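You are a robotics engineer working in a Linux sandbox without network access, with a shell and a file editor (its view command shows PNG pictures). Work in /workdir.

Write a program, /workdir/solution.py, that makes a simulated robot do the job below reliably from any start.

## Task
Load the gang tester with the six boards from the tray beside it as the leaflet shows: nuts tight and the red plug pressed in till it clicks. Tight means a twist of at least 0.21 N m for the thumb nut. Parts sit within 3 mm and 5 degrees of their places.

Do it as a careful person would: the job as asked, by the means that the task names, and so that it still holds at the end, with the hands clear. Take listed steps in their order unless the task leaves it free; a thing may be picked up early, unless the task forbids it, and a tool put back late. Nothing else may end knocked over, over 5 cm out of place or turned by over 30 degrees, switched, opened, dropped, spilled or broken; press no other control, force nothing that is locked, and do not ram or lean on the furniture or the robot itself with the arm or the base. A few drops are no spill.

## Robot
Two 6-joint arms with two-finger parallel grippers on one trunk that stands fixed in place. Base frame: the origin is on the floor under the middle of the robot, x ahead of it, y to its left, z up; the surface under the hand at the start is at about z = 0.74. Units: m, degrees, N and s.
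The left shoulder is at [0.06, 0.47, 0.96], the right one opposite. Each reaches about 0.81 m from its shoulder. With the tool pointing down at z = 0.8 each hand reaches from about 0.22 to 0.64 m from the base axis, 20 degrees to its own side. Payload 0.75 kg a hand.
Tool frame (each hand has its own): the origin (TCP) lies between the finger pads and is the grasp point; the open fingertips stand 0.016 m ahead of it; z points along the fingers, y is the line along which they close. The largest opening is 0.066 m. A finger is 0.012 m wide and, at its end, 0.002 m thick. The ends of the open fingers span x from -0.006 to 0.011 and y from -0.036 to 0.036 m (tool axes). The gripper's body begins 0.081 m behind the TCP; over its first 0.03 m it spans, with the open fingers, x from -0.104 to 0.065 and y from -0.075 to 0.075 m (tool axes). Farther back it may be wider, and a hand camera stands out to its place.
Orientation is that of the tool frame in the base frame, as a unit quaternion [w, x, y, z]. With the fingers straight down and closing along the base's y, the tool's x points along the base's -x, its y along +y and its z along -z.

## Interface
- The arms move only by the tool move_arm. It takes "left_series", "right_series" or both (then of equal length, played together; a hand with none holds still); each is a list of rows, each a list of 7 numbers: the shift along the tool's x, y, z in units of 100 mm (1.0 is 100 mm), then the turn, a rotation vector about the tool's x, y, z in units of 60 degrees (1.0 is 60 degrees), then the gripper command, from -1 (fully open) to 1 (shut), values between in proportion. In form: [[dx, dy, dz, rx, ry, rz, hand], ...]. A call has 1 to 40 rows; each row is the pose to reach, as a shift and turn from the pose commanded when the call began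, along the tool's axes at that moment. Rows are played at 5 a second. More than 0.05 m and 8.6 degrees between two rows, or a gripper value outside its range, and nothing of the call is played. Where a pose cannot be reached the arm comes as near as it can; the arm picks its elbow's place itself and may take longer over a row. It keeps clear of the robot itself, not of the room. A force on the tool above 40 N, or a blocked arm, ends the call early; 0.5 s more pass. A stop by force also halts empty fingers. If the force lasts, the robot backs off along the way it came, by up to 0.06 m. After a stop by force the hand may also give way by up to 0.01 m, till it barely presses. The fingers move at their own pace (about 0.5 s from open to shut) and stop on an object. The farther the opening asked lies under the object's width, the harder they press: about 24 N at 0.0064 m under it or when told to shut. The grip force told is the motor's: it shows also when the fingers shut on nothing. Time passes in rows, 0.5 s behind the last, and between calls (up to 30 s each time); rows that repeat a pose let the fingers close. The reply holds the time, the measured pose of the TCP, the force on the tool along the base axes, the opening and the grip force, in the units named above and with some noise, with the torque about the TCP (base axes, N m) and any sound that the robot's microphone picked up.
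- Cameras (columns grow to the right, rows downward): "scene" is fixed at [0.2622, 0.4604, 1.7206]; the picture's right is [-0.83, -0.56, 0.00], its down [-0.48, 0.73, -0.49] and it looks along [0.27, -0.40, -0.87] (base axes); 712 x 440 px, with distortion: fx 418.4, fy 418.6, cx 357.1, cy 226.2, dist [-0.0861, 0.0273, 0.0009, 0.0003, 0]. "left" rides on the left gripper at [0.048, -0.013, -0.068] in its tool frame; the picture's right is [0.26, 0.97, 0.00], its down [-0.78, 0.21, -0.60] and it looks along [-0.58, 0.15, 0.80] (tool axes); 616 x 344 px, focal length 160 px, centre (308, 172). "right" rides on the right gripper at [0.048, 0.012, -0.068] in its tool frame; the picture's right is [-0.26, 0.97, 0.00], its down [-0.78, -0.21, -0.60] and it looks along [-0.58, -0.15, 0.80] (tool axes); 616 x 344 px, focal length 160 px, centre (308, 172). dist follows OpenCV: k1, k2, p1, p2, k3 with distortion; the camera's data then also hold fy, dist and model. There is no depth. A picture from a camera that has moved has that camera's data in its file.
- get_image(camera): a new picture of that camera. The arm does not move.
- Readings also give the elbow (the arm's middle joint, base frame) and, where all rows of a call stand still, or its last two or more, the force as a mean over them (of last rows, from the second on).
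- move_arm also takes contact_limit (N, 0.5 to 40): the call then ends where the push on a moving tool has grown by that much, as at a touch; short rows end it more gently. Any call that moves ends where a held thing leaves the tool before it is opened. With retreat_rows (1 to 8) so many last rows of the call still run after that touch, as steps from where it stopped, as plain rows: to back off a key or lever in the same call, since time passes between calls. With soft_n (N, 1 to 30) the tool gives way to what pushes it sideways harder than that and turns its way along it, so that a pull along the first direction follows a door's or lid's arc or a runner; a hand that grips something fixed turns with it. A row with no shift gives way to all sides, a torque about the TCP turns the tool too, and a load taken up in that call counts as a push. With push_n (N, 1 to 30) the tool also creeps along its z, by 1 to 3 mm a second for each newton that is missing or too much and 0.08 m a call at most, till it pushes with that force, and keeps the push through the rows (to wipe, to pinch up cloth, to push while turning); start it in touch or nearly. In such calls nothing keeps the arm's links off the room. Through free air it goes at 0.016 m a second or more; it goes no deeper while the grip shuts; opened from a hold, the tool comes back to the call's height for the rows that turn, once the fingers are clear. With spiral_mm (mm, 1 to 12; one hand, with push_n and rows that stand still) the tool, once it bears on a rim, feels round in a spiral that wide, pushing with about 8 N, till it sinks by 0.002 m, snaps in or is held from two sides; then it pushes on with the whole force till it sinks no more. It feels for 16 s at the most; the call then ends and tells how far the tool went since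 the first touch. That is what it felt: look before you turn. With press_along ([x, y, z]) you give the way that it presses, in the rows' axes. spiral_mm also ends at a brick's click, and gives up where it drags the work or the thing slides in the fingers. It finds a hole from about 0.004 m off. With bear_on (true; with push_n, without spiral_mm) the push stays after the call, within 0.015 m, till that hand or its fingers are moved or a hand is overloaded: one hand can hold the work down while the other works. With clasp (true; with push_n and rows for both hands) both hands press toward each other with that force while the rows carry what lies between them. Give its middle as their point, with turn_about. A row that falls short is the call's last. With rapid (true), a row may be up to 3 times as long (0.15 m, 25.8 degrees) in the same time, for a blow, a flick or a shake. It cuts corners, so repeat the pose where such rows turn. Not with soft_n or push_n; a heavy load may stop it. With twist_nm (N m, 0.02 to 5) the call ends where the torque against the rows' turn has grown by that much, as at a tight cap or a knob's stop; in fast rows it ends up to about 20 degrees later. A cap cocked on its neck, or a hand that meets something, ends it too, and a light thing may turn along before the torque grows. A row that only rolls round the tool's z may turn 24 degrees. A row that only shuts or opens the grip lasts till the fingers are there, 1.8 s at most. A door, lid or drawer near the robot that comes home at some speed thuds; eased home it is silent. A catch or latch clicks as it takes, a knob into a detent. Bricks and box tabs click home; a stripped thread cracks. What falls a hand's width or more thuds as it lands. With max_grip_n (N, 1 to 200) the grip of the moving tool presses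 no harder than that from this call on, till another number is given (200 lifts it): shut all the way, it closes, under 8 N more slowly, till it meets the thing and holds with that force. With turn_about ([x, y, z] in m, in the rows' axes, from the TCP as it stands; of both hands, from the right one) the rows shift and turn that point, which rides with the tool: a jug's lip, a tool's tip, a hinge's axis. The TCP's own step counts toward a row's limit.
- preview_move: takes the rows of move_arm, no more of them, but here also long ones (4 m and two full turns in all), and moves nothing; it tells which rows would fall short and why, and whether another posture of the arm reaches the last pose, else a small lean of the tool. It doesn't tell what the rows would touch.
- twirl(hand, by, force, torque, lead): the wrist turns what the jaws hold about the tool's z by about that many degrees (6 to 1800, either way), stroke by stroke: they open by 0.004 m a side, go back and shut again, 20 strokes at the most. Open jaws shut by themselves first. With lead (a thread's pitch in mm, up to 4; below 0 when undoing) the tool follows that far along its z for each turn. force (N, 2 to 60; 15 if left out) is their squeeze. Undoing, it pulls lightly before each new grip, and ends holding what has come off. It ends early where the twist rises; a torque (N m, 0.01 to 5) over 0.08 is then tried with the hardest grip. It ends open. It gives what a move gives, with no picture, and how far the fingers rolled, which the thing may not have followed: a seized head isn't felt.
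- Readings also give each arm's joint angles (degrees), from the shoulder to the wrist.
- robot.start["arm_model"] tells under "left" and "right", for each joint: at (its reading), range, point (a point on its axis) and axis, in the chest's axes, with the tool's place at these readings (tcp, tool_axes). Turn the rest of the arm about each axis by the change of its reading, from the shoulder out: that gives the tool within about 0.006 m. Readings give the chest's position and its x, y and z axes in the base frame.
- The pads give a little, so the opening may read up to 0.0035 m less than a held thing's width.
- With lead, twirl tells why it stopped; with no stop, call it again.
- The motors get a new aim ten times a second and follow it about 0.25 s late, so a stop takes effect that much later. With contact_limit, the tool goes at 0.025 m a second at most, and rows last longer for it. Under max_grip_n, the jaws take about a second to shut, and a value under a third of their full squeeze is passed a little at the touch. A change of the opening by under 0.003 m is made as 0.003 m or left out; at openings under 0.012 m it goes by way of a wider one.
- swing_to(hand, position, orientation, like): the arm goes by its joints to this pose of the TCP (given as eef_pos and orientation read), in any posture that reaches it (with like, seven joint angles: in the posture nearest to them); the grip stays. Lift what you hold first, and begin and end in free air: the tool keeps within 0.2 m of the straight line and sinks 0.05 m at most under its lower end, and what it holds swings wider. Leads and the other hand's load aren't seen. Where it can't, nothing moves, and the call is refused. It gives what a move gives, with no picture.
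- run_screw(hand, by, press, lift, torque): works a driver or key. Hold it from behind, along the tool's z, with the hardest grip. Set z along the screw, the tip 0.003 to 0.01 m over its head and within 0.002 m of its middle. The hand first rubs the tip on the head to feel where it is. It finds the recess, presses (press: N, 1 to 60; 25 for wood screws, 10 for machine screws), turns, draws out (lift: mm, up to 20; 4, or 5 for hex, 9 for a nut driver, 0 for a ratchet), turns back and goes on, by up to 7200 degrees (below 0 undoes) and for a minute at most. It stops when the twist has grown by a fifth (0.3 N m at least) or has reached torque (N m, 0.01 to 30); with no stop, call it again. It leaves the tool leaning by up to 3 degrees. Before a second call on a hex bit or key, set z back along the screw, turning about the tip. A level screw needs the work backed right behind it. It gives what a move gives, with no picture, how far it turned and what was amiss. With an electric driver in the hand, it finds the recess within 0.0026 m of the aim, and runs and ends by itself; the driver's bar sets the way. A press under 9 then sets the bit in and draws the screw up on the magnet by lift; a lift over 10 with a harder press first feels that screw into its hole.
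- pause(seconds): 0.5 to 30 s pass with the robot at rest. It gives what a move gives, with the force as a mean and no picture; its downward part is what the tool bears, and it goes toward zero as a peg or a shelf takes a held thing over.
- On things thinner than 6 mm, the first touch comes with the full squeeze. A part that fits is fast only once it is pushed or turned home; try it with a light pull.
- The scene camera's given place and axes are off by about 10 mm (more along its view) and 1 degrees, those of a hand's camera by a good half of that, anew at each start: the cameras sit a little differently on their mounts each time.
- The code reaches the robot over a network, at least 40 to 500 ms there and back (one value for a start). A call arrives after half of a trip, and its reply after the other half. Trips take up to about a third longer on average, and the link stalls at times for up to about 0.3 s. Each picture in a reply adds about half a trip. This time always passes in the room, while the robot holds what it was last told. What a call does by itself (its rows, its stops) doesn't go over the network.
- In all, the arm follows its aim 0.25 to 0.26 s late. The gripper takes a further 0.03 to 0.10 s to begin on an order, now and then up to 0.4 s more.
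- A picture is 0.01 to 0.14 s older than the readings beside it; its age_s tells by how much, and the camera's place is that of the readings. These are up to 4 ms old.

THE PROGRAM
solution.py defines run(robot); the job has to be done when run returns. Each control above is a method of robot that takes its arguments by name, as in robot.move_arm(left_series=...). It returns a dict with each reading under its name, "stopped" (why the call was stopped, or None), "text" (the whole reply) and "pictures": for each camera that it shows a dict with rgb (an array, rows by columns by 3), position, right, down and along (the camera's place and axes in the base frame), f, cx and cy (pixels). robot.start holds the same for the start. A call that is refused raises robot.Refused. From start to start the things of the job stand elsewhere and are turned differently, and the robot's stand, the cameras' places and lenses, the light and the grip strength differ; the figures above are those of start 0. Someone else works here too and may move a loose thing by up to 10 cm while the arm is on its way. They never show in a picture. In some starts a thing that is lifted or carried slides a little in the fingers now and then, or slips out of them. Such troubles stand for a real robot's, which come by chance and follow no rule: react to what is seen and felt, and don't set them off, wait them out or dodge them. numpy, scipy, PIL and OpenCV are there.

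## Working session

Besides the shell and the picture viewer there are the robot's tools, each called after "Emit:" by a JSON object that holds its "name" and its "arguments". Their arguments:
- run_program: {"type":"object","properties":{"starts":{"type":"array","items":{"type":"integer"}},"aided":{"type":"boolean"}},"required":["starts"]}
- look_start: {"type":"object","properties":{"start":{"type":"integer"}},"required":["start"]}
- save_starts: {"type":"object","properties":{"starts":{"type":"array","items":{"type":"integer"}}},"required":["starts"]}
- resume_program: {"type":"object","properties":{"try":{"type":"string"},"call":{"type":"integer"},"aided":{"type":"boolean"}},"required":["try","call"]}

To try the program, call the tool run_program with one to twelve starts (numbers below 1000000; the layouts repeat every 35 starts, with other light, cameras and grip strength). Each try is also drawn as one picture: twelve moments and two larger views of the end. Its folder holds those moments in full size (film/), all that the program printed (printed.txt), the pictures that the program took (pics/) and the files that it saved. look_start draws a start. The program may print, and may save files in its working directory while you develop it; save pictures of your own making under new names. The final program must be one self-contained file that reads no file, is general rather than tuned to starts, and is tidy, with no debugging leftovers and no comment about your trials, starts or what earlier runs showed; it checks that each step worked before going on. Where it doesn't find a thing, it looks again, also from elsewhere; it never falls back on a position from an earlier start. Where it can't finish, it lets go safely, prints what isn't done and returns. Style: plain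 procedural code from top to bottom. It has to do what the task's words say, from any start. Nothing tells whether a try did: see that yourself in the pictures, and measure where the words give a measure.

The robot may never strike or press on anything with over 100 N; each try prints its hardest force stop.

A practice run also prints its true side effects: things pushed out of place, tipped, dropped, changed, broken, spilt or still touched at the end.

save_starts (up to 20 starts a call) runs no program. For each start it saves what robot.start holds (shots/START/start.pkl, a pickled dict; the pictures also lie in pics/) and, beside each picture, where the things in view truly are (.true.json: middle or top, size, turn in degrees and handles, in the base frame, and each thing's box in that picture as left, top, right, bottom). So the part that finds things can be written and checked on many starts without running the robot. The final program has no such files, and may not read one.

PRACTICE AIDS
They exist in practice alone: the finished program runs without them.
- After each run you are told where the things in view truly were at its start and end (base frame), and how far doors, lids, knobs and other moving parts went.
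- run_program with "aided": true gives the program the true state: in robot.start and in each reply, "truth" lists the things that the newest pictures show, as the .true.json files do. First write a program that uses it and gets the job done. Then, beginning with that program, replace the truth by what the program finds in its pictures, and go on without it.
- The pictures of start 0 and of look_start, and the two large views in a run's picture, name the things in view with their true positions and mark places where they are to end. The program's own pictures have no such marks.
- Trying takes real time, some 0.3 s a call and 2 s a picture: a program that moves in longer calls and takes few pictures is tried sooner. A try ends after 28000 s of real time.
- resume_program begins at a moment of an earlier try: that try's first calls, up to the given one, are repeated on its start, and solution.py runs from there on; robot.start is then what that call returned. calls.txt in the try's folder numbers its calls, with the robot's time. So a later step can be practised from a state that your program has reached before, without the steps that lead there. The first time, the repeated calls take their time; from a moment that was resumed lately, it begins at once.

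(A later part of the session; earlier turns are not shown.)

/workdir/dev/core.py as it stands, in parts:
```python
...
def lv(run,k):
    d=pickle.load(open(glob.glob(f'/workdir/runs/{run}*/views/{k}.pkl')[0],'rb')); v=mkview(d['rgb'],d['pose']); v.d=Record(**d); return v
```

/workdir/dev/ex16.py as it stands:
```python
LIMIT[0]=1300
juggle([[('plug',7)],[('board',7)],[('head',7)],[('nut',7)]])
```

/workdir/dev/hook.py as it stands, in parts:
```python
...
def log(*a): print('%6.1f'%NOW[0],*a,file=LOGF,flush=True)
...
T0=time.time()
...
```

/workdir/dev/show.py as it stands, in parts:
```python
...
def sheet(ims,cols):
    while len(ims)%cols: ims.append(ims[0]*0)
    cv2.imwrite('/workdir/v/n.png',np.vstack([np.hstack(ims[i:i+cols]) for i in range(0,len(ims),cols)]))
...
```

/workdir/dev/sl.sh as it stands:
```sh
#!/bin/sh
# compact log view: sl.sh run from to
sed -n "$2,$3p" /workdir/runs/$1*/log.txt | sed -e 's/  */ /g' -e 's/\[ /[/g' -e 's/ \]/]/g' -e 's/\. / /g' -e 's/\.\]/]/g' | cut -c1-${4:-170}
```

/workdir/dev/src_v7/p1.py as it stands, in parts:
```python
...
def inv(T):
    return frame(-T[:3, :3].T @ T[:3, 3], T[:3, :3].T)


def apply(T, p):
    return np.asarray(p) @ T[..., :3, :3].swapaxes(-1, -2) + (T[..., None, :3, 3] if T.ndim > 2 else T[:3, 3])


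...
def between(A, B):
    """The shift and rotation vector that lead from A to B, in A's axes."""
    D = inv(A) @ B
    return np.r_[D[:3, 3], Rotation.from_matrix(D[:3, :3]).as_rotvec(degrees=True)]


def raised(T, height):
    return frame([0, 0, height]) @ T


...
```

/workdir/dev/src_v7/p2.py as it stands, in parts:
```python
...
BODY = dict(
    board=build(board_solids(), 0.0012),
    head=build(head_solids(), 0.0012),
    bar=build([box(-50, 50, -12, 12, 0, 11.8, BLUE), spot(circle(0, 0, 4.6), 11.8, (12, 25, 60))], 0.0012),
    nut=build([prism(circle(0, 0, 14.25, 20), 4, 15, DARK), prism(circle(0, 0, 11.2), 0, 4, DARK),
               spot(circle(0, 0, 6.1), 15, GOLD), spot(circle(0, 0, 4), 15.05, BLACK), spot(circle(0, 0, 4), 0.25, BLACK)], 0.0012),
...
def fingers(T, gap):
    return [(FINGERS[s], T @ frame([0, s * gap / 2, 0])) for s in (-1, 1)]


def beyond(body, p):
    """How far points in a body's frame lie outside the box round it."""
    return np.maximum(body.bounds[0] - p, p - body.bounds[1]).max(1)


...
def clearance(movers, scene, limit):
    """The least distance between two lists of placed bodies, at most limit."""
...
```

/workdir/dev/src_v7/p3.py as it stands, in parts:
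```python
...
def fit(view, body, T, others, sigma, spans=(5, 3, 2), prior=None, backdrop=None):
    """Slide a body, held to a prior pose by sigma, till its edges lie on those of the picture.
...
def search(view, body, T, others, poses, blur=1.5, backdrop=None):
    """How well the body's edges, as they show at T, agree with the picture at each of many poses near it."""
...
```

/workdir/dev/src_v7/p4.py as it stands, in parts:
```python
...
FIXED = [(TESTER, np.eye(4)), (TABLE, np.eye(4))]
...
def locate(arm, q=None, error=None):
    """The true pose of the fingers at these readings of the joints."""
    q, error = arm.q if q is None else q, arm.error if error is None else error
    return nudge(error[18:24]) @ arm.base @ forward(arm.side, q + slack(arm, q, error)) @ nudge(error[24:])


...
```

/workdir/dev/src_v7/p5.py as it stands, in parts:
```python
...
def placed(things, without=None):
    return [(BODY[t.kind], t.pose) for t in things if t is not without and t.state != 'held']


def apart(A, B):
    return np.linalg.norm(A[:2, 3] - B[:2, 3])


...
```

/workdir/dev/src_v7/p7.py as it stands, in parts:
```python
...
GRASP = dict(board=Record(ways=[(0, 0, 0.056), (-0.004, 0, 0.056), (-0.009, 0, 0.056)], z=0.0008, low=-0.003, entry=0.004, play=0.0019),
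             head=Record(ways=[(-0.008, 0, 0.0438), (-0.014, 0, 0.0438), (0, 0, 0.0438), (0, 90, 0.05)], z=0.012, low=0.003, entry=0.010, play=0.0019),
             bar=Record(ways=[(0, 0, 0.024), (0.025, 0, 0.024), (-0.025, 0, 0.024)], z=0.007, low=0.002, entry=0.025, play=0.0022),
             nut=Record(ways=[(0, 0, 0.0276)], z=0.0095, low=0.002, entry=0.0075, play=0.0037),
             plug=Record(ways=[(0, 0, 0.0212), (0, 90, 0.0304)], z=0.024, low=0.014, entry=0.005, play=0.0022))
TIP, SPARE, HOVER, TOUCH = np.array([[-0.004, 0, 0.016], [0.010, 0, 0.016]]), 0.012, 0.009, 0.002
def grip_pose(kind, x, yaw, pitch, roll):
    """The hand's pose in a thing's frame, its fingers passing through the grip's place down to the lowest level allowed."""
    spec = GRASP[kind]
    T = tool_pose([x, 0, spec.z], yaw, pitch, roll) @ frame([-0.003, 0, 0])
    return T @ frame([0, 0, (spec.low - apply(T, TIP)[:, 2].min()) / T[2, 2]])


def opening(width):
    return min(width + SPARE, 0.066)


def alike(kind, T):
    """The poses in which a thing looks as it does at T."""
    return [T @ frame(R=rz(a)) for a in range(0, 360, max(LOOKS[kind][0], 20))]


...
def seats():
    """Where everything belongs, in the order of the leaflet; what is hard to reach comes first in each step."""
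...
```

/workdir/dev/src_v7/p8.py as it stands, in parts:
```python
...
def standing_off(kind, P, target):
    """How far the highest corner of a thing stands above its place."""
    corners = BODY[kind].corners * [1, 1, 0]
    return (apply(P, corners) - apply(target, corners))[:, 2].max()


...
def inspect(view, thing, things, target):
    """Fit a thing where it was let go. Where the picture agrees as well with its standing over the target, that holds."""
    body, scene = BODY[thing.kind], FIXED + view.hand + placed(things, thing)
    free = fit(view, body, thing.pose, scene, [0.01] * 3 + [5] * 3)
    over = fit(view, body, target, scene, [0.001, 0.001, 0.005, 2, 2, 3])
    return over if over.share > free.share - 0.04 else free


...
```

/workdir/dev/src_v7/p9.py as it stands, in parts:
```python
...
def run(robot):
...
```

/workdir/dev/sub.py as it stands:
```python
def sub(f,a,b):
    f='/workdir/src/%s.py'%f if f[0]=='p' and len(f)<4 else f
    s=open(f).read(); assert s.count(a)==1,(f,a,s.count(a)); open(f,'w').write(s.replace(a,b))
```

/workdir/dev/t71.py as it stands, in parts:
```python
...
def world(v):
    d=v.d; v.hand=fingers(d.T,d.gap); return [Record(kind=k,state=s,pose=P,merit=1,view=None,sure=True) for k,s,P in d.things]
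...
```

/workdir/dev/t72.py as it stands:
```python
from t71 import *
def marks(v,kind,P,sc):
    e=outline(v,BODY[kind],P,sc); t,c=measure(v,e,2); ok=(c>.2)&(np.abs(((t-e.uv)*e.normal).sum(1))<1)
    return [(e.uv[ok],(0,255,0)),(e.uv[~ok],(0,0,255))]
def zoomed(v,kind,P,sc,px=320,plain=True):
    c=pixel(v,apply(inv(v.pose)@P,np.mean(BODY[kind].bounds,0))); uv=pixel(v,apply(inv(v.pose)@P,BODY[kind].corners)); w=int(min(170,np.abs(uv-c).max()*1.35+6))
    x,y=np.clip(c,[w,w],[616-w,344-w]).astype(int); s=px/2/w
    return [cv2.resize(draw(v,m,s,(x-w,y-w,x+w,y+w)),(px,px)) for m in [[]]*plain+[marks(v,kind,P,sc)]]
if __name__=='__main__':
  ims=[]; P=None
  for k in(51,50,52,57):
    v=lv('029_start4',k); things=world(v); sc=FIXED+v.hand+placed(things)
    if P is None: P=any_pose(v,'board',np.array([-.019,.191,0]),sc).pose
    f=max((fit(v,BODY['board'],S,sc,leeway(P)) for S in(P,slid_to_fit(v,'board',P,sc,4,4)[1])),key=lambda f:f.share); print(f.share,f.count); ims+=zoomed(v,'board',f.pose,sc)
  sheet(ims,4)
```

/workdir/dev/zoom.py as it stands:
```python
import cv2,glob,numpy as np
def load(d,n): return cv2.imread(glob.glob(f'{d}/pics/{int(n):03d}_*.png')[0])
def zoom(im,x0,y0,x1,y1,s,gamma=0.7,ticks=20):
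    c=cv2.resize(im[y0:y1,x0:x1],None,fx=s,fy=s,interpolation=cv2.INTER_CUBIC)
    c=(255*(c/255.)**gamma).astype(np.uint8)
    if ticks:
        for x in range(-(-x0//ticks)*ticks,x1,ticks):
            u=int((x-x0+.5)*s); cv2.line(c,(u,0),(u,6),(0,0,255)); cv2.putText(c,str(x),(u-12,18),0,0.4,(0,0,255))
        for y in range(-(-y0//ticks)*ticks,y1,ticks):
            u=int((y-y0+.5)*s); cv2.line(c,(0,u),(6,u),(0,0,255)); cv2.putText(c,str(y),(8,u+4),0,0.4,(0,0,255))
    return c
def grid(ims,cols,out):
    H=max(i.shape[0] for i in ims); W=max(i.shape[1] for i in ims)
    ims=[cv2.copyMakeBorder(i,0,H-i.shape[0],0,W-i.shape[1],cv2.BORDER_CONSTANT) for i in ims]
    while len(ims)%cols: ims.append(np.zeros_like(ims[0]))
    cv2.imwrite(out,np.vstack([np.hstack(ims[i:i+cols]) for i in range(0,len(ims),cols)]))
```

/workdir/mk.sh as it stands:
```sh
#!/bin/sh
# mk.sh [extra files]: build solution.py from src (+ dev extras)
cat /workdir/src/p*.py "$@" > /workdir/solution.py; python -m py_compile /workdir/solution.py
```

View /workdir/v/n.png

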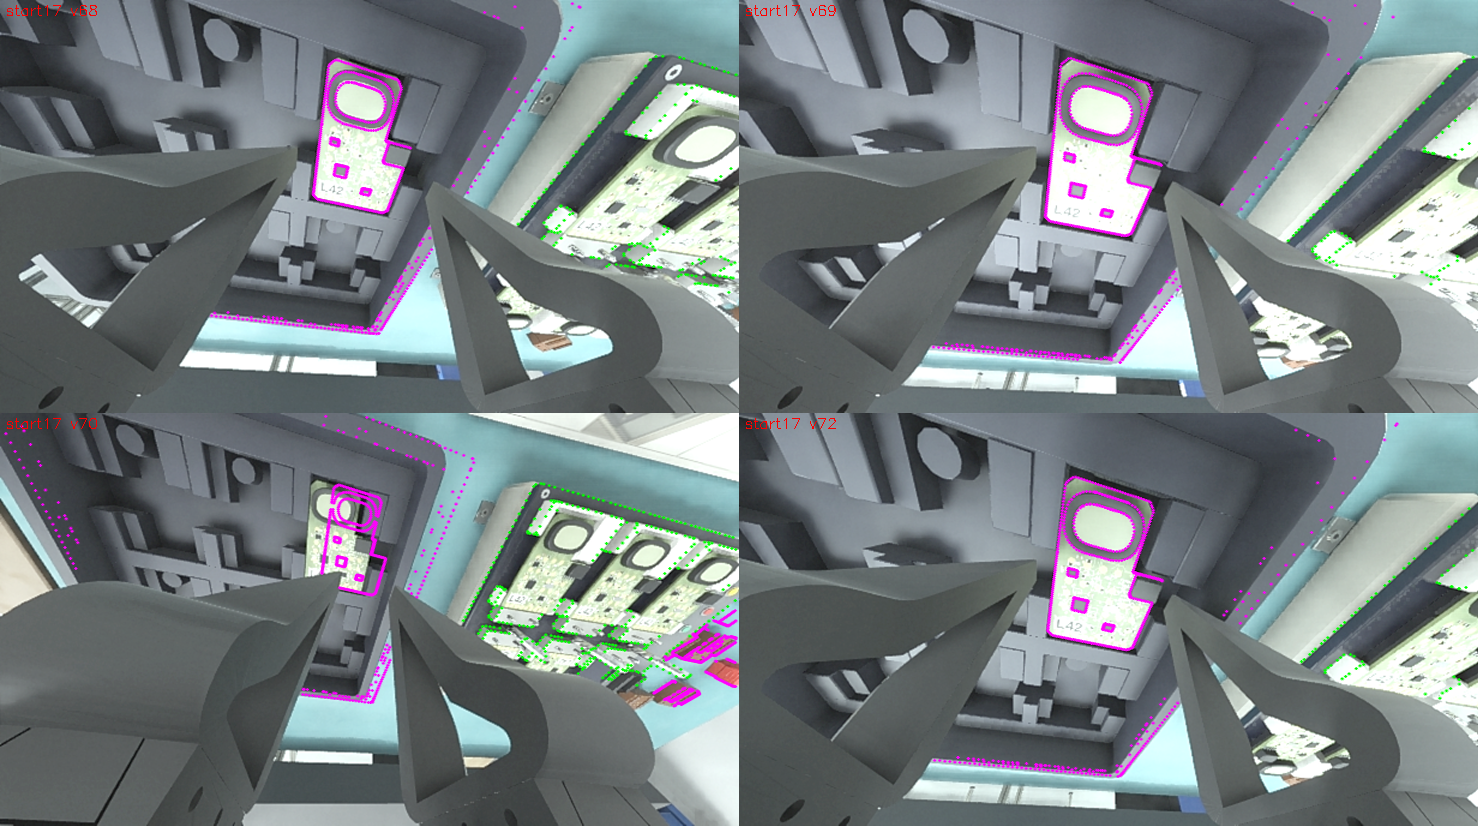

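```bash
cd /workdir/dev && cat > t99.py <<'E'
from core import *
import re
for f in sorted(glob.glob('../runs/029*/log.txt')+glob.glob('../runs/033*/log.txt')):
    L=open(f).read().split('\n'); run=f.split('/')[-2]; out={}
    for i,l in enumerate(L):
        if 'fingers 0 ->' in l and 'load v' in L[i+1] and 'slide' in L[i-1]:
            k=int(re.search(r'load v(\d+)',L[i+1]).group(1)); d=lv(run,k+1).d
            if not d.load: continue
            err=[float(x) for x in re.search(r'err \[([^\]]*)\]',L[i-1]).group(1).split()]
            z=apply(inv(d.held),TIP)[:,2].min()*1e3; src=lv(run,k).d; h=(src.T@src.held)[2,3]
            out.setdefault(d.load+('T' if d.load=='board' and h>.05 else ''),[]).append('%.1f(%.1f)'%(z,err[2]))
    print(run[4:],' '.join(out.get('boardT',[])),'| table',' '.join(out.get('board',[])))
E
python t99.py
```

```text
Traceback (most recent call last):
  File "/workdir/dev/t99.py", line 10, in <module>
    z=apply(inv(d.held),TIP)[:,2].min()*1e3; src=lv(run,k).d; h=(src.T@src.held)[2,3]
                                                                 ~~~~~^~~~~~~~~
ValueError: matmul: Input operand 1 does not have enough dimensions (has 0, gufunc core with signature (n?,k),(k,m?)->(n?,m?) requires 1)
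```

```bash
cd /workdir/dev && sed -i 's/h=(src.T@src.held)\[2,3\]/h=src.T[2,3]/; s/if not d.load: continue/if not d.load or not lv(run,k).d.load: continue/' t99.py && python t99.py
```

```text
start1 -5.0(1.4) -4.6(2.0) -3.7(0.9) -5.0(1.6) -2.9(1.0) -4.4(4.4) -1.8(1.5) -3.9(-0.2) | table -4.2(1.6) -4.0(1.2)
start10 -4.1(1.6) -4.2(1.3) -4.4(1.5) -4.8(2.3) -3.3(2.2) -2.1(3.6) | table -4.8(1.2) -3.3(2.4) -4.0(2.1) -4.6(1.3) -3.7(2.3) -3.5(1.8)
start13 -4.0(1.2) -3.8(1.7) -3.9(2.0) -4.5(1.6) -3.7(1.8) | table -2.9(2.8) -4.5(0.5) -4.1(1.0) -3.1(1.9)
start3 -5.4(0.1) | table -2.4(3.4) -2.3(3.1) -2.3(3.2)
start4 -4.5(1.3) -6.3(-0.2) -5.0(1.8) -4.1(1.4) -4.8(1.3) -4.5(1.5) -6.6(-1.2) -3.8(1.8) -6.7(-1.0) -2.8(1.0) | table -4.2(1.2) -3.3(2.4) -4.2(1.2) -3.4(2.0)
start9  | table 
start12 -4.3(1.0) -1.8(3.3) -3.9(1.8) -3.5(2.1) -3.5(1.9) -3.5(2.1) | table -3.2(1.4) -4.9(1.2) -3.0(1.8) -2.3(2.6)
start13 -6.2(-0.5) -4.2(1.1) -4.3(1.0) -3.3(3.4) -4.9(0.4) -3.4(1.9) | table -2.9(3.0) -3.8(1.9) -4.3(0.8) -4.2(1.2) -2.8(2.4)
start14 -6.9(-1.5) -6.5(1.0) -4.0(1.3) -5.0(1.4) -4.6(0.6) -4.1(1.4) | table -3.6(1.9) -4.7(0.8) -4.3(0.9) -3.7(1.6) -3.1(2.1)
start17 -4.9(0.6) -7.1(-1.6) -2.0(1.4) -2.9(2.5) -5.2(0.8) -4.7(0.8) -6.1(-0.8) | table -3.1(2.3) -3.3(2.2) -4.4(1.1) -3.9(1.5) -3.8(1.7)
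start4 -4.5(0.8) -5.2(0.5) -4.4(1.0) -5.1(-0.0) -2.8(2.4) -1.7(2.1) | table -4.2(1.2) -3.0(2.2) -4.6(1.1) -2.5(1.8) -1.5(2.6)
start9 -6.1(-0.7) -5.5(-0.2) -5.8(0.0) -5.6(-0.2) -5.0(1.1) -4.7(0.8) | table -2.8(2.4) -2.4(1.8) -4.6(0.6) -3.6(1.9) -4.3(0.8) -3.1(2.1)
```

```bash
cd /workdir/dev && grep "PLAN bar" ../runs/033*/log.txt | cut -c12-110; cat > t100.py <<'E'
from core import *
S=seats()
for n in(1,2,7,11,13,16,18):
    kind,seat=S[n]; sc=FIXED+[(BODY[k],T) for k,T in S[:n]]
    for x,yaw,width in GRASP[kind].ways:
        print(kind,x,yaw,' '.join('%d:%.1f/%.1f'%(p,*[1e3*min(clearance(fingers(raised(seat@grip_pose(kind,x,yaw,p,r),.0005),w),sc,.008) for r in(0,)) for w in(width,opening(width))]) for p in(-54,-36,-18,0,18,36,54)))
E
python t100.py
```

```text
_start12/log.txt: 988.1 PLAN bar r c2.6 p-36  from [  87. -238.    1.  176.] to [  0.   0.  76. 180
_start12/log.txt:1022.0 PLAN bar r c2.8 p18 flip from [ 122. -346.   -0.   -7.] to [-210.   30.    
_start12/log.txt:1058.7 PLAN bar l c2.7 p-30  from [-209.   31.    0.   91.] to [  0.  82.  76. 180
_start12/log.txt:1113.7 PLAN bar r c4.5 p-12 flip from [ 136. -293.   -1. -169.] to [-210.   30.   
_start12/log.txt:1155.0 PLAN bar r c2.3 p-15  from [-212.   29.    0.    0.] to [  0. -82.  76. 180
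_start13/log.txt:1065.3 PLAN bar r c2.9 p-36  from [ 128. -240.    1.  169.] to [  0.   0.  76. 180
_start13/log.txt:1095.3 PLAN bar r c2.8 p-15  from [  91. -304.   -0.  178.] to [-210.   30.    0. 
_start13/log.txt:1132.0 PLAN bar l c2.7 p-30  from [-211.   30.    0.   90.] to [  0.  82.  76. 180
_start13/log.txt:1186.5 PLAN bar r c2.9 p33 flip from [ 132. -353.   -0.   -1.] to [  0. -82.  76. 
_start13/log.txt:1213.1 PLAN bar r c2.4 p-21  from [ 123. -262.    1.  173.] to [  0. -82.  76. 180
_start14/log.txt:1096.2 PLAN bar r c2.8 p33 flip from [  88. -285.    0.  -14.] to [ 0.  0. 76.  0.
_start14/log.txt:1132.0 PLAN bar r c2.9 p-24  from [  82. -228.   -0. -173.] to [-210.  110.    0. 
_start14/log.txt:1172.2 PLAN bar l c2.7 p-30  from [-208.  112.    0.  -90.] to [  0.  82.  76. 180
_start14/log.txt:1222.4 PLAN bar r c3.8 p-6 flip from [ 123. -351.    0. -173.] to [  0. -82.  76. 
_start14/log.txt:1366.8 PLAN bar r c2.1 p-12  from [-208.   30.    1.    1.] to [  0. -82.  76. 180
_start17/log.txt:1085.7 PLAN bar r c3.3 p36 flip from [  87. -286.    1.   -6.] to [ 0.  0. 76.  0.
_start17/log.txt:1094.0 PLAN bar r c2.6 p36 flip from [ 118. -289.    4.   -6.] to [ 0.  0. 76.  0.
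_start17/log.txt:1121.6 PLAN bar r c3.2 p36 flip from [  91. -235.   -0.    9.] to [-210.   30.    
_start17/log.txt:1158.1 PLAN bar l c2.8 p27 flip from [-210.   32.   -0.  -90.] to [ 0. 82. 76.  0.
_start17/log.txt:1210.6 PLAN bar r c3.8 p48 flip from [ 204. -348.   -0.    2.] to [  0. -82.  76. 
_start4/log.txt:1194.8 PLAN bar r c3.1 p33 flip from [  86. -251.    1.    1.] to [ 0.  0. 76.  0.]
_start4/log.txt:1233.5 PLAN bar r c2.8 p-21  from [ 103. -291.    0. -178.] to [-210.   30.    0.  
_start4/log.txt:1267.9 PLAN bar l c2.7 p27 flip from [-209.   30.    0.  -90.] to [ 0. 82. 76.  0.]
_start4/log.txt:1318.9 PLAN bar r c3.3 p36 flip from [ 130. -346.   -1.   15.] to [  0. -82.  76.  
_start4/log.txt:1369.5 PLAN bar r c2.0 p-12  from [   0.  -81.   77. -180.] to [  0. -82.  76. 180.
_start4/log.txt:1395.6 PLAN bar r c1.9 p-12  from [  1. -81.  78. 180.] to [  0. -82.  76. 180.] ca
_start4/log.txt:1421.2 PLAN bar r c1.8 p-12  from [  1. -81.  78. 179.] to [  0. -82.  76. 180.] ca
_start4/log.txt:1447.1 PLAN bar r c1.9 p-12  from [  1. -81.  77. 180.] to [  0. -82.  76. 180.] ca
_start9/log.txt:1123.1 PLAN bar r c2.8 p-36  from [ 139. -300.    1.  176.] to [  0.   0.  76. 180.
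_start9/log.txt:1155.3 PLAN bar r c3.0 p33 flip from [  88. -232.    1.   12.] to [-210.   30.    0
_start9/log.txt:1193.0 PLAN bar l c2.3 p-27  from [-210.   32.    1.   90.] to [  0.  82.  76. 180.
_start9/log.txt:1248.4 PLAN bar r c4.0 p-9 flip from [ 113. -356.    0. -174.] to [  0. -82.  76. 1
board 0 0 -54:2.0/2.1 -36:3.3/3.3 -18:4.7/4.7 0:5.5/5.5 18:5.5/6.8 36:5.8/7.3 54:4.9/5.1
board -0.004 0 -54:3.1/3.2 -36:4.8/4.8 -18:5.7/6.3 0:6.0/7.0 18:5.6/7.2 36:5.5/7.3 54:4.1/4.1
board -0.009 0 -54:4.1/4.3 -36:5.7/7.3 -18:5.7/8.0 0:6.0/7.0 18:5.6/7.2 36:5.0/5.0 54:2.5/2.7
board 0 0 -54:2.0/2.1 -36:3.3/3.3 -18:4.7/4.7 0:5.5/5.5 18:5.5/6.8 36:5.8/7.3 54:4.9/5.1
board -0.004 0 -54:3.1/3.2 -36:4.8/4.8 -18:5.7/6.3 0:6.0/7.0 18:5.6/7.2 36:5.5/7.3 54:4.1/4.1
board -0.009 0 -54:4.1/4.3 -36:5.7/7.3 -18:5.7/8.0 0:6.0/7.0 18:5.6/7.2 36:5.0/5.0 54:2.5/2.7
head -0.008 0 -54:6.7/7.0 -36:5.1/5.1 -18:5.0/4.7 0:4.1/4.1 18:4.3/4.3 36:4.0/4.0 54:3.5/3.6
head -0.014 0 -54:6.8/7.4 -36:6.2/6.2 -18:5.2/5.2 0:4.1/4.1 18:5.4/5.4 36:4.5/4.7 54:2.8/5.0
head 0 0 -54:6.2/6.2 -36:5.8/5.2 -18:5.2/4.7 0:4.1/4.1 18:4.3/3.9 36:4.4/4.2 54:4.2/4.2
head 0 90 -54:-3.2/-3.2 -36:-4.0/-3.8 -18:-6.5/-4.0 0:-8.3/-3.8 18:-7.7/-4.0 36:-3.9/-3.6 54:-2.4/-2.7
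head -0.008 0 -54:6.7/7.0 -36:5.1/5.1 -18:5.0/4.7 0:4.1/4.1 18:4.3/4.3 36:4.0/4.0 54:3.5/3.6
head -0.014 0 -54:6.8/7.4 -36:6.2/6.2 -18:5.2/5.2 0:4.1/4.1 18:5.4/5.4 36:4.7/4.7 54:2.8/5.0
head 0 0 -54:6.2/6.2 -36:5.8/5.2 -18:5.2/4.7 0:4.1/4.1 18:4.3/3.9 36:4.4/4.2 54:4.2/4.2
head 0 90 -54:-3.2/-3.2 -36:-3.8/-3.8 -18:-6.5/-4.0 0:-8.3/-3.8 18:-7.8/-4.0 36:-3.9/-3.6 54:-2.4/-2.7
bar 0 0 -54:5.4/5.4 -36:5.4/5.4 -18:4.8/4.8 0:2.5/2.5 18:2.8/2.8 36:3.2/3.2 54:3.2/3.2
bar 0.025 0 -54:1.1/1.4 -36:0.4/1.4 -18:0.0/1.5 0:-0.5/1.5 18:0.3/1.4 36:1.7/1.7 54:2.6/2.6
bar -0.025 0 -54:3.1/3.1 -36:1.7/1.7 -18:0.3/1.4 0:-0.5/1.5 18:-0.4/1.4 36:-0.4/1.4 54:-0.5/1.5
nut 0 0 -54:8.0/8.0 -36:8.0/8.0 -18:8.0/8.0 0:8.0/8.0 18:8.0/8.0 36:8.0/8.0 54:8.0/8.0
plug 0 0 -54:3.9/-0.2 -36:5.7/1.4 -18:5.3/5.3 0:4.6/4.6 18:4.5/4.5 36:3.8/4.1 54:4.2/4.2
plug 0 90 -54:-1.2/-1.8 -36:-0.6/-4.8 -18:5.3/5.3 0:4.6/4.6 18:4.5/4.5 36:3.8/3.8 54:4.1/4.1
```

```bash
cd /workdir && n=$(grep -n "1318.9 PLAN" runs/033_start4/log.txt | head -1 | cut -d: -f1); dev/sl.sh 033_start4 $((n+8)) $((n+90)) 150 | grep -E "load|RELEASED|PLAN|look.*True" | cut -c1-140; grep -h RELEASED runs/033*/log.txt | awk '{print $3}' | sort | uniq -c; grep -h "RELEASED" runs/033*/log.txt | sed -e 's/.*RELEASED //' -e 's/\[.*\] up/up/' | awk '$4>1.6 || $2+0<0.7 {print $1,$2,$4}' | tr '\n' ';'
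```

```text
1344.3 load v185 - 0.90/207 slip [0.6 -0.4 -0.2] off [128.8 -262.5 -51.8 -0.1 0.2 15] up -51.5 Fz -7 TRUE [129.5 -344.2 33] y-75 t0
1356.6 load v186 + 0.51/194 slip [0 0 0] off [-0 0.4 51.5 -0.1 0.2 0] up 51.7 Fz -1 TRUE [-0.5 -81.2 135] y-90 t0
1358.4 load v187 + 0.67/201 slip [-0.1 0.2 -0] off [-0.6 -0.6 33.8 0.1 -0.1 -0.5] up 33.9 Fz 2 TRUE [-1.5 -83.2 117] y-90 t0
1360.9 load v188 + 0.74/197 slip [0.1 0.3 -0] off [-0.9 -1.1 17 -0.1 0.3 0.1] up 17.3 Fz 3 TRUE [-1.5 -83.2 100] y-90 t1
1365.0 load v189 + 0.77/182 slip [-0.5 0.2 -0.2] off [0.8 -0.2 -0.7 0.3 -0.3 0.1] up -0.3 Fz 8 TRUE [0.5 -82.2 82] y-90 t0
1369.5 look 190 call 655 True [0.3 -0.3 -0.1]
1369.5 RELEASED bar 0.98/206 [0.3 0.8 0.8 1.3 2.1 0.1] up 2.9 TRUE [-0.5 -81.2 82] y-90 t0
1369.5 PLAN bar r c2.0 p-12 from [0 -81 77 -180] to [0 -82 76 180] call 655 cpu 0.3
1372.9 look 191 call 658 True [0.2 -0.2 -0]
1374.8 look 192 call 660 True [-0.1 0.3 -0.3]
1380.4 load v193 + 0.84/203 slip [0.1 -0.9 1] off [0.2 -0.7 27.4 0.1 -0.9 -0.3] up 28.2 Fz -6 TRUE [-0.5 -83.2 110] y-90 t0
1382.9 load v194 + 0.83/210 slip [0.1 0.1 0.3] off [-1.5 1 54.5 0.2 -0.1 0.2] up 54.7 Fz -2 TRUE [-1.5 -81.2 137] y-90 t1
1384.7 load v195 + 0.87/207 slip [0 -0.1 0.5] off [-2.8 0.2 31.5 -0.1 0 0.1] up 31.5 Fz 0 TRUE [-2.5 -82.2 114] y-90 t2
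1387.0 load v196 - 0.87/209 slip [-0.2 0.2 -0.2] off [-0.3 -0.2 17.4 -0.1 0.5 0] up 17.8 Fz 1 TRUE [-0.5 -82.2 99] y-90 t2
1391.4 load v197 + 0.84/185 slip [-0.2 0.1 0.6] off [0.8 0.9 0.3 0.4 -0.4 -0.3] up 0.7 Fz -1 TRUE [0.5 -81.2 82] y-90 t0
1395.6 look 198 call 678 True [0 -0.1 0.1]
1395.6 RELEASED bar 0.88/215 [1.2 0.7 1.2 0.6 -1.8 -0.3] up 2.9 TRUE [0.5 -81.2 82] y-90 t0
1395.6 PLAN bar r c1.9 p-12 from [1 -81 78 180] to [0 -82 76 180] call 678 cpu 0.3
1398.5 look 199 call 681 True [-0.1 0.1 0]
1400.4 look 200 call 683 True [0.2 -0 -0]
1405.9 load v201 + 0.83/200 slip [0.1 -0.9 1.1] off [0.8 -0.4 28.8 -0 -1.3 -0.5] up 30.0 Fz -5 TRUE [0.5 -82.2 111] y-90 t0
1408.4 load v202 + 0.83/210 slip [0.1 0 0.2] off [-1.2 1.1 55 0.5 -0.1 0.1] up 55.2 Fz -1 TRUE [-1.5 -81.2 137] y-90 t1
1410.1 load v203 + 0.84/196 slip [-0 -0.2 0.5] off [-0.2 0.3 34.3 0.1 -0.6 0.3] up 34.9 Fz 2 TRUE [-0.5 -81.2 117] y-90 t1
1412.5 load v204 + 0.89/205 slip [-0.1 0.3 -0.3] off [-0.8 -0.5 14.8 -0.1 0.9 -0.1] up 15.6 Fz 1 TRUE [-1.5 -82.2 97] y-90 t2
1416.8 load v205 + 0.83/185 slip [-0.1 0.3 0.5] off [1 0.6 0.2 0.2 -0.7 -0.3] up 0.8 Fz -3 TRUE [0.5 -81.2 82] y-90 t0
1421.2 look 206 call 701 True [0.1 -0.5 -0.1]
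1421.2 RELEASED bar 0.88/216 [1.3 0.7 1.2 0.7 -2 -0.5] up 3.1 TRUE [0.5 -81.2 82] y-90 t0
1421.2 PLAN bar r c1.8 p-12 from [1 -81 78 179] to [0 -82 76 180] call 701 cpu 0.3
1423.9 look 207 call 704 True [-0.1 0.1 0.3]
1425.8 look 208 call 706 True [0.1 -0.1 -0.3]
1431.3 load v209 + 0.82/208 slip [0.2 -0.9 0.9] off [0.2 -0.4 27.9 0 -0.7 -0.1] up 28.5 Fz -4 TRUE [-0.5 -82.2 110] y-90 t1
1433.8 load v210 + 0.80/209 slip [0.2 0.1 0.3] off [-1.8 0.6 53.8 0.2 -0.1 -0.2] up 54.0 Fz -2 TRUE [-2.5 -81.2 136] y-90 t1
1435.7 load v211 + 0.80/170 slip [-0 -0 0] off [-1.1 1.5 34.4 0.3 -0 0.4] up 34.5 Fz 2 TRUE [-1.5 -80.2 117] y-89 t2
1438.2 load v212 - 0.96/186 slip [-0.2 0.1 -0.1] off [-1.1 -1.5 13.9 -0.4 0.7 0.1] up 14.6 Fz 4 TRUE [-1.5 -83.2 96] y-90 t2
1442.7 load v213 + 0.80/186 slip [-0.1 0.1 0.5] off [1 0.8 0.2 -0 -0.4 -0.2] up 0.6 Fz -2 TRUE [0.5 -81.2 82] y-90 t0
1447.1 look 214 call 724 True [0.3 -0.1 -0]
1447.1 RELEASED bar 0.88/215 [1.1 0.6 1 0.6 -2.1 -0.4] up 2.9 TRUE [0.5 -81.2 82] y-90 t0
1447.1 PLAN bar r c1.9 p-12 from [1 -81 77 180] to [0 -82 76 180] call 724 cpu 0.3
1449.8 look 215 call 727 True [-0.3 0.1 -0.1]
1457.2 load v217 + 0.87/207 slip [-0.1 -0.9 1] off [0.3 -0.8 27.4 -0.1 -1.1 -0.4] up 28.3 Fz -5 TRUE [-0.5 -82.2 110] y-90 t0
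1459.7 load v218 + 0.84/208 slip [0.1 -0 0.3] off [-1.3 0.8 53.9 0.2 -0.3 0.3] up 54.2 Fz -1 TRUE [-1.5 -81.2 136] y-90 t1
1461.6 load v219 + 0.84/170 slip [-0 -0.1 0.3] off [-1.1 1.5 34.5 0.2 -0.4 -0] up 34.9 Fz 2 TRUE [-1.5 -80.2 117] y-90 t1
1464.3 load v220 + 0.89/199 slip [-0.2 0.1 -0.3] off [-0.9 -1.2 15.1 -0.4 0.6 0] up 15.7 Fz 2 TRUE [-1.5 -83.2 97] y-90 t2
1468.5 load v221 + 0.83/185 slip [-0.2 0.2 0.6] off [1.1 0.7 0.1 0.1 -0.7 -0.2] up 0.7 Fz 1 TRUE [0.5 -81.2 82] y-90 t0
1472.6 look 222 call 747 True [0.2 0 -0]
1472.6 RELEASED bar 0.87/217 [1.2 0.6 1 0.7 -1.7 -0.2] up 2.6 TRUE [0.5 -81.2 82] y-90 t0
     30 bar
     67 board
     51 head
     18 nut
      6 plug
bar 0.88/216 2.4;nut 0.97/142 2.1;plug 0.82/125 4.5;nut 0.88/130 1.9;board 0.93/357 1.7;bar 0.94/206 2.3;bar 0.90/206 2.6;bar 0.98/206 2.9;bar 0.88/215 2.9;bar 0.88/216 3.1;bar 0.88/215 2.9;bar 0.87/217 2.6;nut 0.90/129 2.0;head 0.97/540 3.0;
```

```bash
cd /workdir && grep -h -B3 -A1 "RELEASED head 0.97/540" runs/033*/log.txt | cut -c1-170; cd dev; cat > t101.py <<'E'
from t72 import *
def test(run,k,held=False):
    v=lv(run,k); th=world(v); target=min((T for kk,T0 in seats() if kk=='bar' for T in alike('bar',T0)),key=lambda T:abs(T[1,3]+.082)+(T[0,0]<0))
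    th=[t for t in th if not(t.kind=='bar' and apart(t.pose,target)<.01)]; sc=FIXED+v.hand+placed(th); B=BODY['bar']; out=[]
    for sig in([.001,.001,.005,2,2,3],[.001,.001,.001,.5,.5,3],[.001,.001,.0003,.15,.15,3],[.0003,.0003,.0001,.05,.05,3]):
        f=fit(v,B,target,sc,sig); out.append('%.2f/%d up %.1f'%(f.share,f.count,1e3*standing_off('bar',f.pose,target)))
    print(run[4:],k,' | '.join(out)); return zoomed(v,'bar',f.pose,sc,330,False)
ims=[]
for k in(190,198,206,214,222): ims+=test('033_start4',k)
for k in(164,168,177): ims+=test('033_start14',k)
sheet(ims,4)
E
python t101.py
```

```text
1080.0   slide r by [  0.1  -0.3 -22.3] err [ 0.   0.2  5.7  0.1  0.  -0.1] F [-3.4 -4.2 10.1]
1083.2   fingers 61 ->61.3 moved [0.1 0.  0. ] F [1.7 1.4 0.2]
1084.9   look 139 call 484 False [0. 0. 0.]
1084.9 RELEASED head 0.97/540 [-0.1 -1.5  2.1 -1.7 -0.4 -0.2] up 3.0 TRUE [-210.5   29.8   11. ] y-90 t0
1084.9 PLAN head r c1.4 p-6  from [-210.   29.    2.   -0.] to [-33. -82.  58. 180.] call 484 cpu 0.2
start4 190 0.98/206 up 2.9 | 0.98/206 up 0.8 | 0.98/206 up 0.1 | 0.99/206 up 0.0
start4 198 0.88/216 up 2.8 | 0.91/218 up 1.0 | 0.89/226 up 0.2 | 0.88/226 up 0.0
start4 206 0.88/216 up 3.1 | 0.89/227 up 1.0 | 0.89/226 up 0.2 | 0.90/225 up 0.0
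start4 214 0.88/215 up 2.9 | 0.89/227 up 0.9 | 0.89/225 up 0.2 | 0.88/225 up 0.0
start4 222 0.87/216 up 2.6 | 0.88/226 up 0.9 | 0.89/225 up 0.2 | 0.87/225 up 0.0
start14 164 0.95/190 up 4.8 | 0.94/189 up 3.5 | 0.56/176 up 0.2 | 0.44/168 up 0.0
start14 168 0.97/180 up 5.2 | 0.97/179 up 4.6 | 0.49/174 up 0.2 | 0.40/164 up 0.0
start14 177 0.96/175 up 3.9 | 0.97/176 up 3.4 | 0.61/177 up 0.2 | 0.57/166 up 0.0
```

View /workdir/v/n.png

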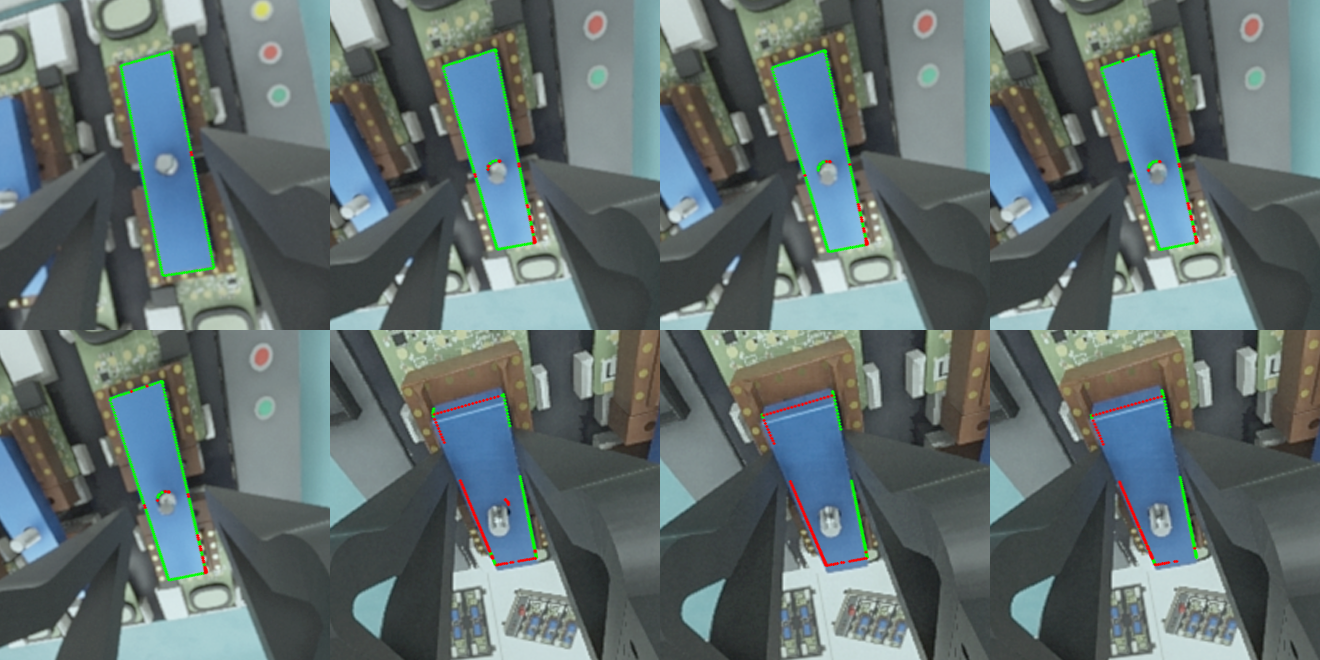

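```bash
cd /workdir/dev && python - <<'E'
from sub import sub
sub('p8',"[0.001, 0.001, 0.005, 2, 2, 3])","[0.001, 0.001, 0.0013, 0.5, 0.5, 3])")
sub('p8',"-0.0025 * (thing.kind == 'board')","-0.0033 * (thing.kind == 'board')")
sub('p8',"if (locate(arm) - goal)[2, 3] > 0.0055:","if (locate(arm) - goal)[2, 3] > 0.006:")
sub('p7','''    """A cost for how near the open hand comes to other things on its way down to a pose."""
    room = 0.008
''','''    """A cost for how near the hand comes to other things: open on its way down to a pose, and closed there."""
    room = clearance(fingers(T, max(width, 0)), scene, 0.008)
''')
sub('p7',"ways=[(0, 0, 0.024), (0.025, 0, 0.024), (-0.025, 0, 0.024)]","ways=[(0, 0, 0.024), (0.02, 0, 0.024), (-0.02, 0, 0.024)]")
sub('p5',"if apart(t.pose, found.pose) < 2 * size\n","if beyond(BODY[kind], apply(inv(t.pose), [found.pose[:3, 3]])) < 0.6 * size\n")
E
python t100.py | grep bar
cat > t102.py <<'E'
from t72 import *
import re
# replay all release inspections in the seats
rows={}
for f in sorted(glob.glob('../runs/033*/log.txt')+glob.glob('../runs/029*/log.txt')):
    L=open(f).read().split('\n'); run=f.split('/')[-2]
    for i,l in enumerate(L):
        if 'RELEASED' in l:
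            kind=l.split()[2]; k=int(L[i-1].split()[2]); v=lv(run,k); th=world(v)
            c=[(apart(t.pose,T)+np.abs(between(T,t.pose)[3:]).max()/1e4,t,T) for t in th if t.kind==kind and t.state=='loose' for kk,S in seats() if kk==kind for T in alike(kind,S)]
            d,t,T=min(c,key=lambda c:c[0])
            if d>.01: continue
            r=inspect(v,t,th,T); rows.setdefault(kind,[]).append((round(1e3*standing_off(kind,r.pose,T),1),round(1e3*apart(r.pose,T),1),round(float(r.share),2),run[4:],k))
for kind,R in rows.items(): print(kind,len(R),'up',[(float(r[0]),)+r[3:] for r in sorted(R)[-3:]],'apart',float(max(r[1] for r in R)),'share',min(r[2] for r in R))
E
python t102.py
```

```text
bar 0 0 -54:5.4/5.4 -36:5.4/5.4 -18:4.8/4.8 0:2.5/2.5 18:2.8/2.8 36:3.2/3.2 54:3.2/3.2
bar 0.02 0 -54:1.5/1.6 -36:2.0/1.9 -18:1.9/1.9 0:1.1/1.6 18:1.4/1.5 36:2.2/2.6 54:2.4/2.7
bar -0.02 0 -54:5.2/4.8 -36:4.1/4.0 -18:1.5/1.5 0:-0.5/1.5 18:-0.4/1.5 36:-0.4/1.5 54:-0.5/1.5
head 46 up [(0.4, 'start14', 126), (0.6, 'start13', 105), (1.4, 'start17', 107)] apart 0.8 share 0.82
bar 25 up [(1.1, 'start4', 206), (1.3, 'start4', 168), (1.8, 'start4', 182)] apart 1.6 share 0.88
nut 21 up [(1.0, 'start1', 182), (1.2, 'start4', 260), (2.1, 'start13', 179)] apart 0.7 share 0.79
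plug 7 up [(0.6, 'start13', 225), (0.9, 'start17', 235), (2.8, 'start14', 250)] apart 2.2 share 0.77
board 57 up [(0.9, 'start4', 211), (1.0, 'start4', 157), (1.0, 'start4', 106)] apart 1.2 share 0.85
```

```bash
cd /workdir && rm -f dev/tickets/* && ./mk.sh dev/hook.py dev/chaos.py dev/ex16.py
```

```text
(no output)
```

Emit:
{"name": "run_program", "arguments": {"starts": [18,19,20,21], "aided": true}}

```text
start 18: the program ran to its end; ended at 1300 s after 561 calls; force stops 1, the hardest at 43 N; side effects: gt nut0 on the floor; picture: runs/034_start18/film.png
truly, at the start (base frame, m): untested board middle [0.51, 0.349, 0.777], turned -88.0 degrees; probe head middle [0.373, -0.271, 0.751], turned -60.0 degrees; untested board middle [0.512, 0.276, 0.777], turned -88.0 degrees; probe head middle [0.457, -0.321, 0.751], turned -91.0 degrees; untested board middle [0.514, 0.202, 0.777], turned -88.0 degrees; probe head middle [0.424, -0.42, 0.751], turned -78.0 degrees; untested board middle [0.406, 0.347, 0.777], turned -88.0 degrees; probe head middle [0.536, -0.268, 0.751], turned -98.0 degrees; untested board middle [0.408, 0.273, 0.777], turned -88.0 degrees; probe head middle [0.582, -0.358, 0.751], turned -95.0 degrees; untested board middle [0.41, 0.199, 0.777], turned -88.0 degrees; probe head middle [0.504, -0.436, 0.751], turned -64.0 degrees; clamp bar middle [0.653, -0.267, 0.746], turned -100.0 degrees; clamp bar middle [0.752, -0.323, 0.746], turned -90.0 degrees; clamp bar middle [0.691, -0.378, 0.746], turned -85.0 degrees; thumb nut middle [0.609, -0.442, 0.747], turned -95.0 degrees
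truly, at the end (base frame, m): untested board middle [0.51, 0.349, 0.777], turned -88.0 degrees; probe head middle [0.373, -0.271, 0.751], turned -60.0 degrees; untested board middle [0.512, 0.276, 0.777], turned -88.0 degrees; probe head middle [0.371, -0.364, 0.751], turned -109.0 degrees; untested board middle [0.514, 0.202, 0.777], turned -88.0 degrees; probe head middle [0.424, -0.42, 0.751], turned -78.0 degrees; untested board middle [0.406, 0.347, 0.777], turned -88.0 degrees; probe head middle [0.536, -0.268, 0.751], turned -99.0 degrees; untested board middle [0.408, 0.273, 0.777], turned -88.0 degrees; probe head middle [0.582, -0.358, 0.751], turned -95.0 degrees; untested board middle [0.41, 0.199, 0.777], turned -88.0 degrees; probe head middle [0.504, -0.436, 0.751], turned -64.0 degrees; clamp bar middle [0.653, -0.267, 0.746], turned -100.0 degrees; clamp bar middle [0.756, -0.325, 0.746], turned -88.0 degrees; clamp bar middle [0.691, -0.378, 0.746], turned -85.0 degrees; thumb nut middle [0.577, -0.279, 0.747], turned 39.0 degrees
the held thing left the tool
a nut is not where it was
stopped in row 9 (right hand): the force on the tool passed its limit at 43 N (the readings are from after the stop); the commanded pose is now the measured one
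the held thing left the tool
the held thing left the tool
the held thing left the tool
the held thing left the tool
the held thing left the tool

start 19: the program ran to its end; ended at 488 s after 200 calls; force stops 0; side effects: none; picture: runs/034_start19/film.png
truly, at the start (base frame, m): untested board middle [0.608, 0.343, 0.777], turned -106.0 degrees; probe head middle [0.375, -0.172, 0.751], turned -86.0 degrees; untested board middle [0.588, 0.272, 0.777], turned -106.0 degrees; probe head middle [0.464, -0.295, 0.751], turned -75.0 degrees; untested board middle [0.568, 0.201, 0.777], turned -106.0 degrees; probe head middle [0.411, -0.444, 0.751], turned -69.0 degrees; untested board middle [0.509, 0.371, 0.777], turned -106.0 degrees; probe head middle [0.548, -0.266, 0.751], turned -88.0 degrees; untested board middle [0.488, 0.301, 0.777], turned -106.0 degrees; probe head middle [0.564, -0.335, 0.751], turned -64.0 degrees; untested board middle [0.468, 0.23, 0.777], turned -106.0 degrees; probe head middle [0.526, -0.417, 0.751], turned -65.0 degrees; clamp bar middle [0.64, -0.25, 0.746], turned -94.0 degrees; clamp bar middle [0.683, -0.331, 0.746], turned -90.0 degrees; clamp bar middle [0.692, -0.38, 0.746], turned -102.0 degrees; thumb nut middle [0.632, -0.439, 0.747], turned -94.0 degrees
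truly, at the end (base frame, m): untested board middle [0.608, 0.343, 0.777], turned -106.0 degrees; probe head middle [0.375, -0.172, 0.751], turned -86.0 degrees; untested board middle [0.588, 0.272, 0.777], turned -106.0 degrees; probe head middle [0.464, -0.295, 0.751], turned -75.0 degrees; untested board middle [0.568, 0.201, 0.777], turned -106.0 degrees; probe head middle [0.41, -0.445, 0.751], turned -67.0 degrees; untested board middle [0.509, 0.371, 0.777], turned -106.0 degrees; probe head middle [0.548, -0.266, 0.751], turned -88.0 degrees; untested board middle [0.488, 0.301, 0.777], turned -106.0 degrees; probe head middle [0.564, -0.335, 0.751], turned -64.0 degrees; untested board middle [0.468, 0.23, 0.777], turned -106.0 degrees; probe head middle [0.508, -0.501, 0.751], turned -93.0 degrees; clamp bar middle [0.64, -0.25, 0.746], turned -94.0 degrees; clamp bar middle [0.683, -0.331, 0.746], turned -90.0 degrees; clamp bar middle [0.692, -0.38, 0.746], turned -102.0 degrees; thumb nut middle [0.632, -0.439, 0.747], turned -94.0 degrees
the held thing left the tool
the held thing left the tool

start 20: the program ran to its end; ended at 761 s after 322 calls; force stops 0; side effects: none; picture: runs/034_start20/film.png
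truly, at the start (base frame, m): untested board middle [0.528, 0.347, 0.777], turned -77.0 degrees; probe head middle [0.374, -0.249, 0.751], turned -47.0 degrees; untested board middle [0.545, 0.276, 0.777], turned -77.0 degrees; probe head middle [0.457, -0.294, 0.751], turned -113.0 degrees; untested board middle [0.562, 0.204, 0.777], turned -77.0 degrees; probe head middle [0.384, -0.447, 0.751], turned -93.0 degrees; untested board middle [0.427, 0.324, 0.777], turned -77.0 degrees; probe head middle [0.549, -0.261, 0.751], turned -94.0 degrees; untested board middle [0.444, 0.252, 0.777], turned -77.0 degrees; probe head middle [0.535, -0.343, 0.751], turned -83.0 degrees; untested board middle [0.461, 0.18, 0.777], turned -77.0 degrees; probe head middle [0.55, -0.43, 0.751], turned -106.0 degrees; clamp bar middle [0.654, -0.257, 0.746], turned -93.0 degrees; clamp bar middle [0.728, -0.322, 0.746], turned -83.0 degrees; clamp bar middle [0.658, -0.374, 0.746], turned -83.0 degrees; thumb nut middle [0.633, -0.441, 0.747], turned -101.0 degrees
truly, at the end (base frame, m): untested board middle [0.528, 0.347, 0.777], turned -77.0 degrees; probe head middle [0.374, -0.249, 0.751], turned -47.0 degrees; untested board middle [0.352, -0.099, 0.745], turned -5.0 degrees; probe head middle [0.457, -0.294, 0.751], turned -113.0 degrees; untested board middle [0.562, 0.204, 0.777], turned -77.0 degrees; probe head middle [0.384, -0.447, 0.751], turned -93.0 degrees; untested board middle [0.427, 0.324, 0.777], turned -77.0 degrees; probe head middle [0.549, -0.261, 0.751], turned -94.0 degrees; untested board middle [0.444, 0.252, 0.777], turned -77.0 degrees; probe head middle [0.535, -0.343, 0.751], turned -83.0 degrees; untested board middle [0.461, 0.18,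 0.777], turned -77.0 degrees; probe head middle [0.55, -0.43, 0.751], turned -106.0 degrees; clamp bar middle [0.654, -0.257, 0.746], turned -93.0 degrees; clamp bar middle [0.728, -0.322, 0.746], turned -83.0 degrees; clamp bar middle [0.658, -0.374, 0.746], turned -83.0 degrees; thumb nut middle [0.633, -0.441, 0.747], turned -101.0 degrees
the held thing left the tool
the held thing left the tool
the held thing left the tool
the held thing left the tool
the held thing left the tool
the held thing left the tool
the held thing left the tool

start 21: the program ran to its end; ended at 1233 s after 527 calls; force stops 0; side effects: none; picture: runs/034_start21/film.png
truly, at the start (base frame, m): untested board middle [0.493, 0.362, 0.777], turned -73.0 degrees; probe head middle [0.357, -0.241, 0.751], turned -78.0 degrees; untested board middle [0.515, 0.292, 0.777], turned -73.0 degrees; probe head middle [0.472, -0.297, 0.751], turned -113.0 degrees; untested board middle [0.537, 0.221, 0.777], turned -73.0 degrees; probe head middle [0.383, -0.406, 0.751], turned -63.0 degrees; untested board middle [0.394, 0.332, 0.777], turned -73.0 degrees; probe head middle [0.547, -0.275, 0.751], turned -92.0 degrees; untested board middle [0.416, 0.261, 0.777], turned -73.0 degrees; probe head middle [0.567, -0.353, 0.751], turned -97.0 degrees; untested board middle [0.437, 0.191, 0.777], turned -73.0 degrees; probe head middle [0.495, -0.384, 0.751], turned -90.0 degrees; clamp bar middle [0.643, -0.247, 0.746], turned -84.0 degrees; clamp bar middle [0.661, -0.32, 0.746], turned -93.0 degrees; clamp bar middle [0.717, -0.364, 0.746], turned -91.0 degrees; thumb nut middle [0.621, -0.437, 0.747], turned -100.0 degrees
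truly, at the end (base frame, m): untested board middle [0.493, 0.362, 0.777], turned -73.0 degrees; probe head middle [0.347, 0.002, 0.751], turned -89.0 degrees; untested board middle [0.515, 0.292, 0.777], turned -73.0 degrees; probe head middle [0.398, -0.004, 0.751], turned -177.0 degrees; untested board middle [0.537, 0.221, 0.777], turned -73.0 degrees; probe head middle [0.383, -0.406, 0.751], turned -63.0 degrees; untested board middle [0.394, 0.332, 0.777], turned -73.0 degrees; probe head middle [0.592, -0.112, 0.808], turned -90.0 degrees; untested board middle [0.416, 0.261, 0.777], turned -73.0 degrees; probe head middle [0.571, -0.352, 0.751], turned -94.0 degrees; untested board middle [0.437, 0.191, 0.777], turned -73.0 degrees; probe head middle [0.358, 0.103, 0.751], turned -111.0 degrees; clamp bar middle [0.643, -0.247, 0.746], turned -84.0 degrees; clamp bar middle [0.661, -0.32, 0.746], turned -93.0 degrees; clamp bar middle [0.717, -0.364, 0.746], turned -91.0 degrees; thumb nut middle [0.621, -0.437, 0.747], turned -100.0 degrees
the held thing left the tool
the held thing left the tool
no room to take a head
the held thing left the tool
the held thing left the tool
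a head does not show where it was let go
the held thing left the tool
the held thing left the tool
the held thing left the tool
```

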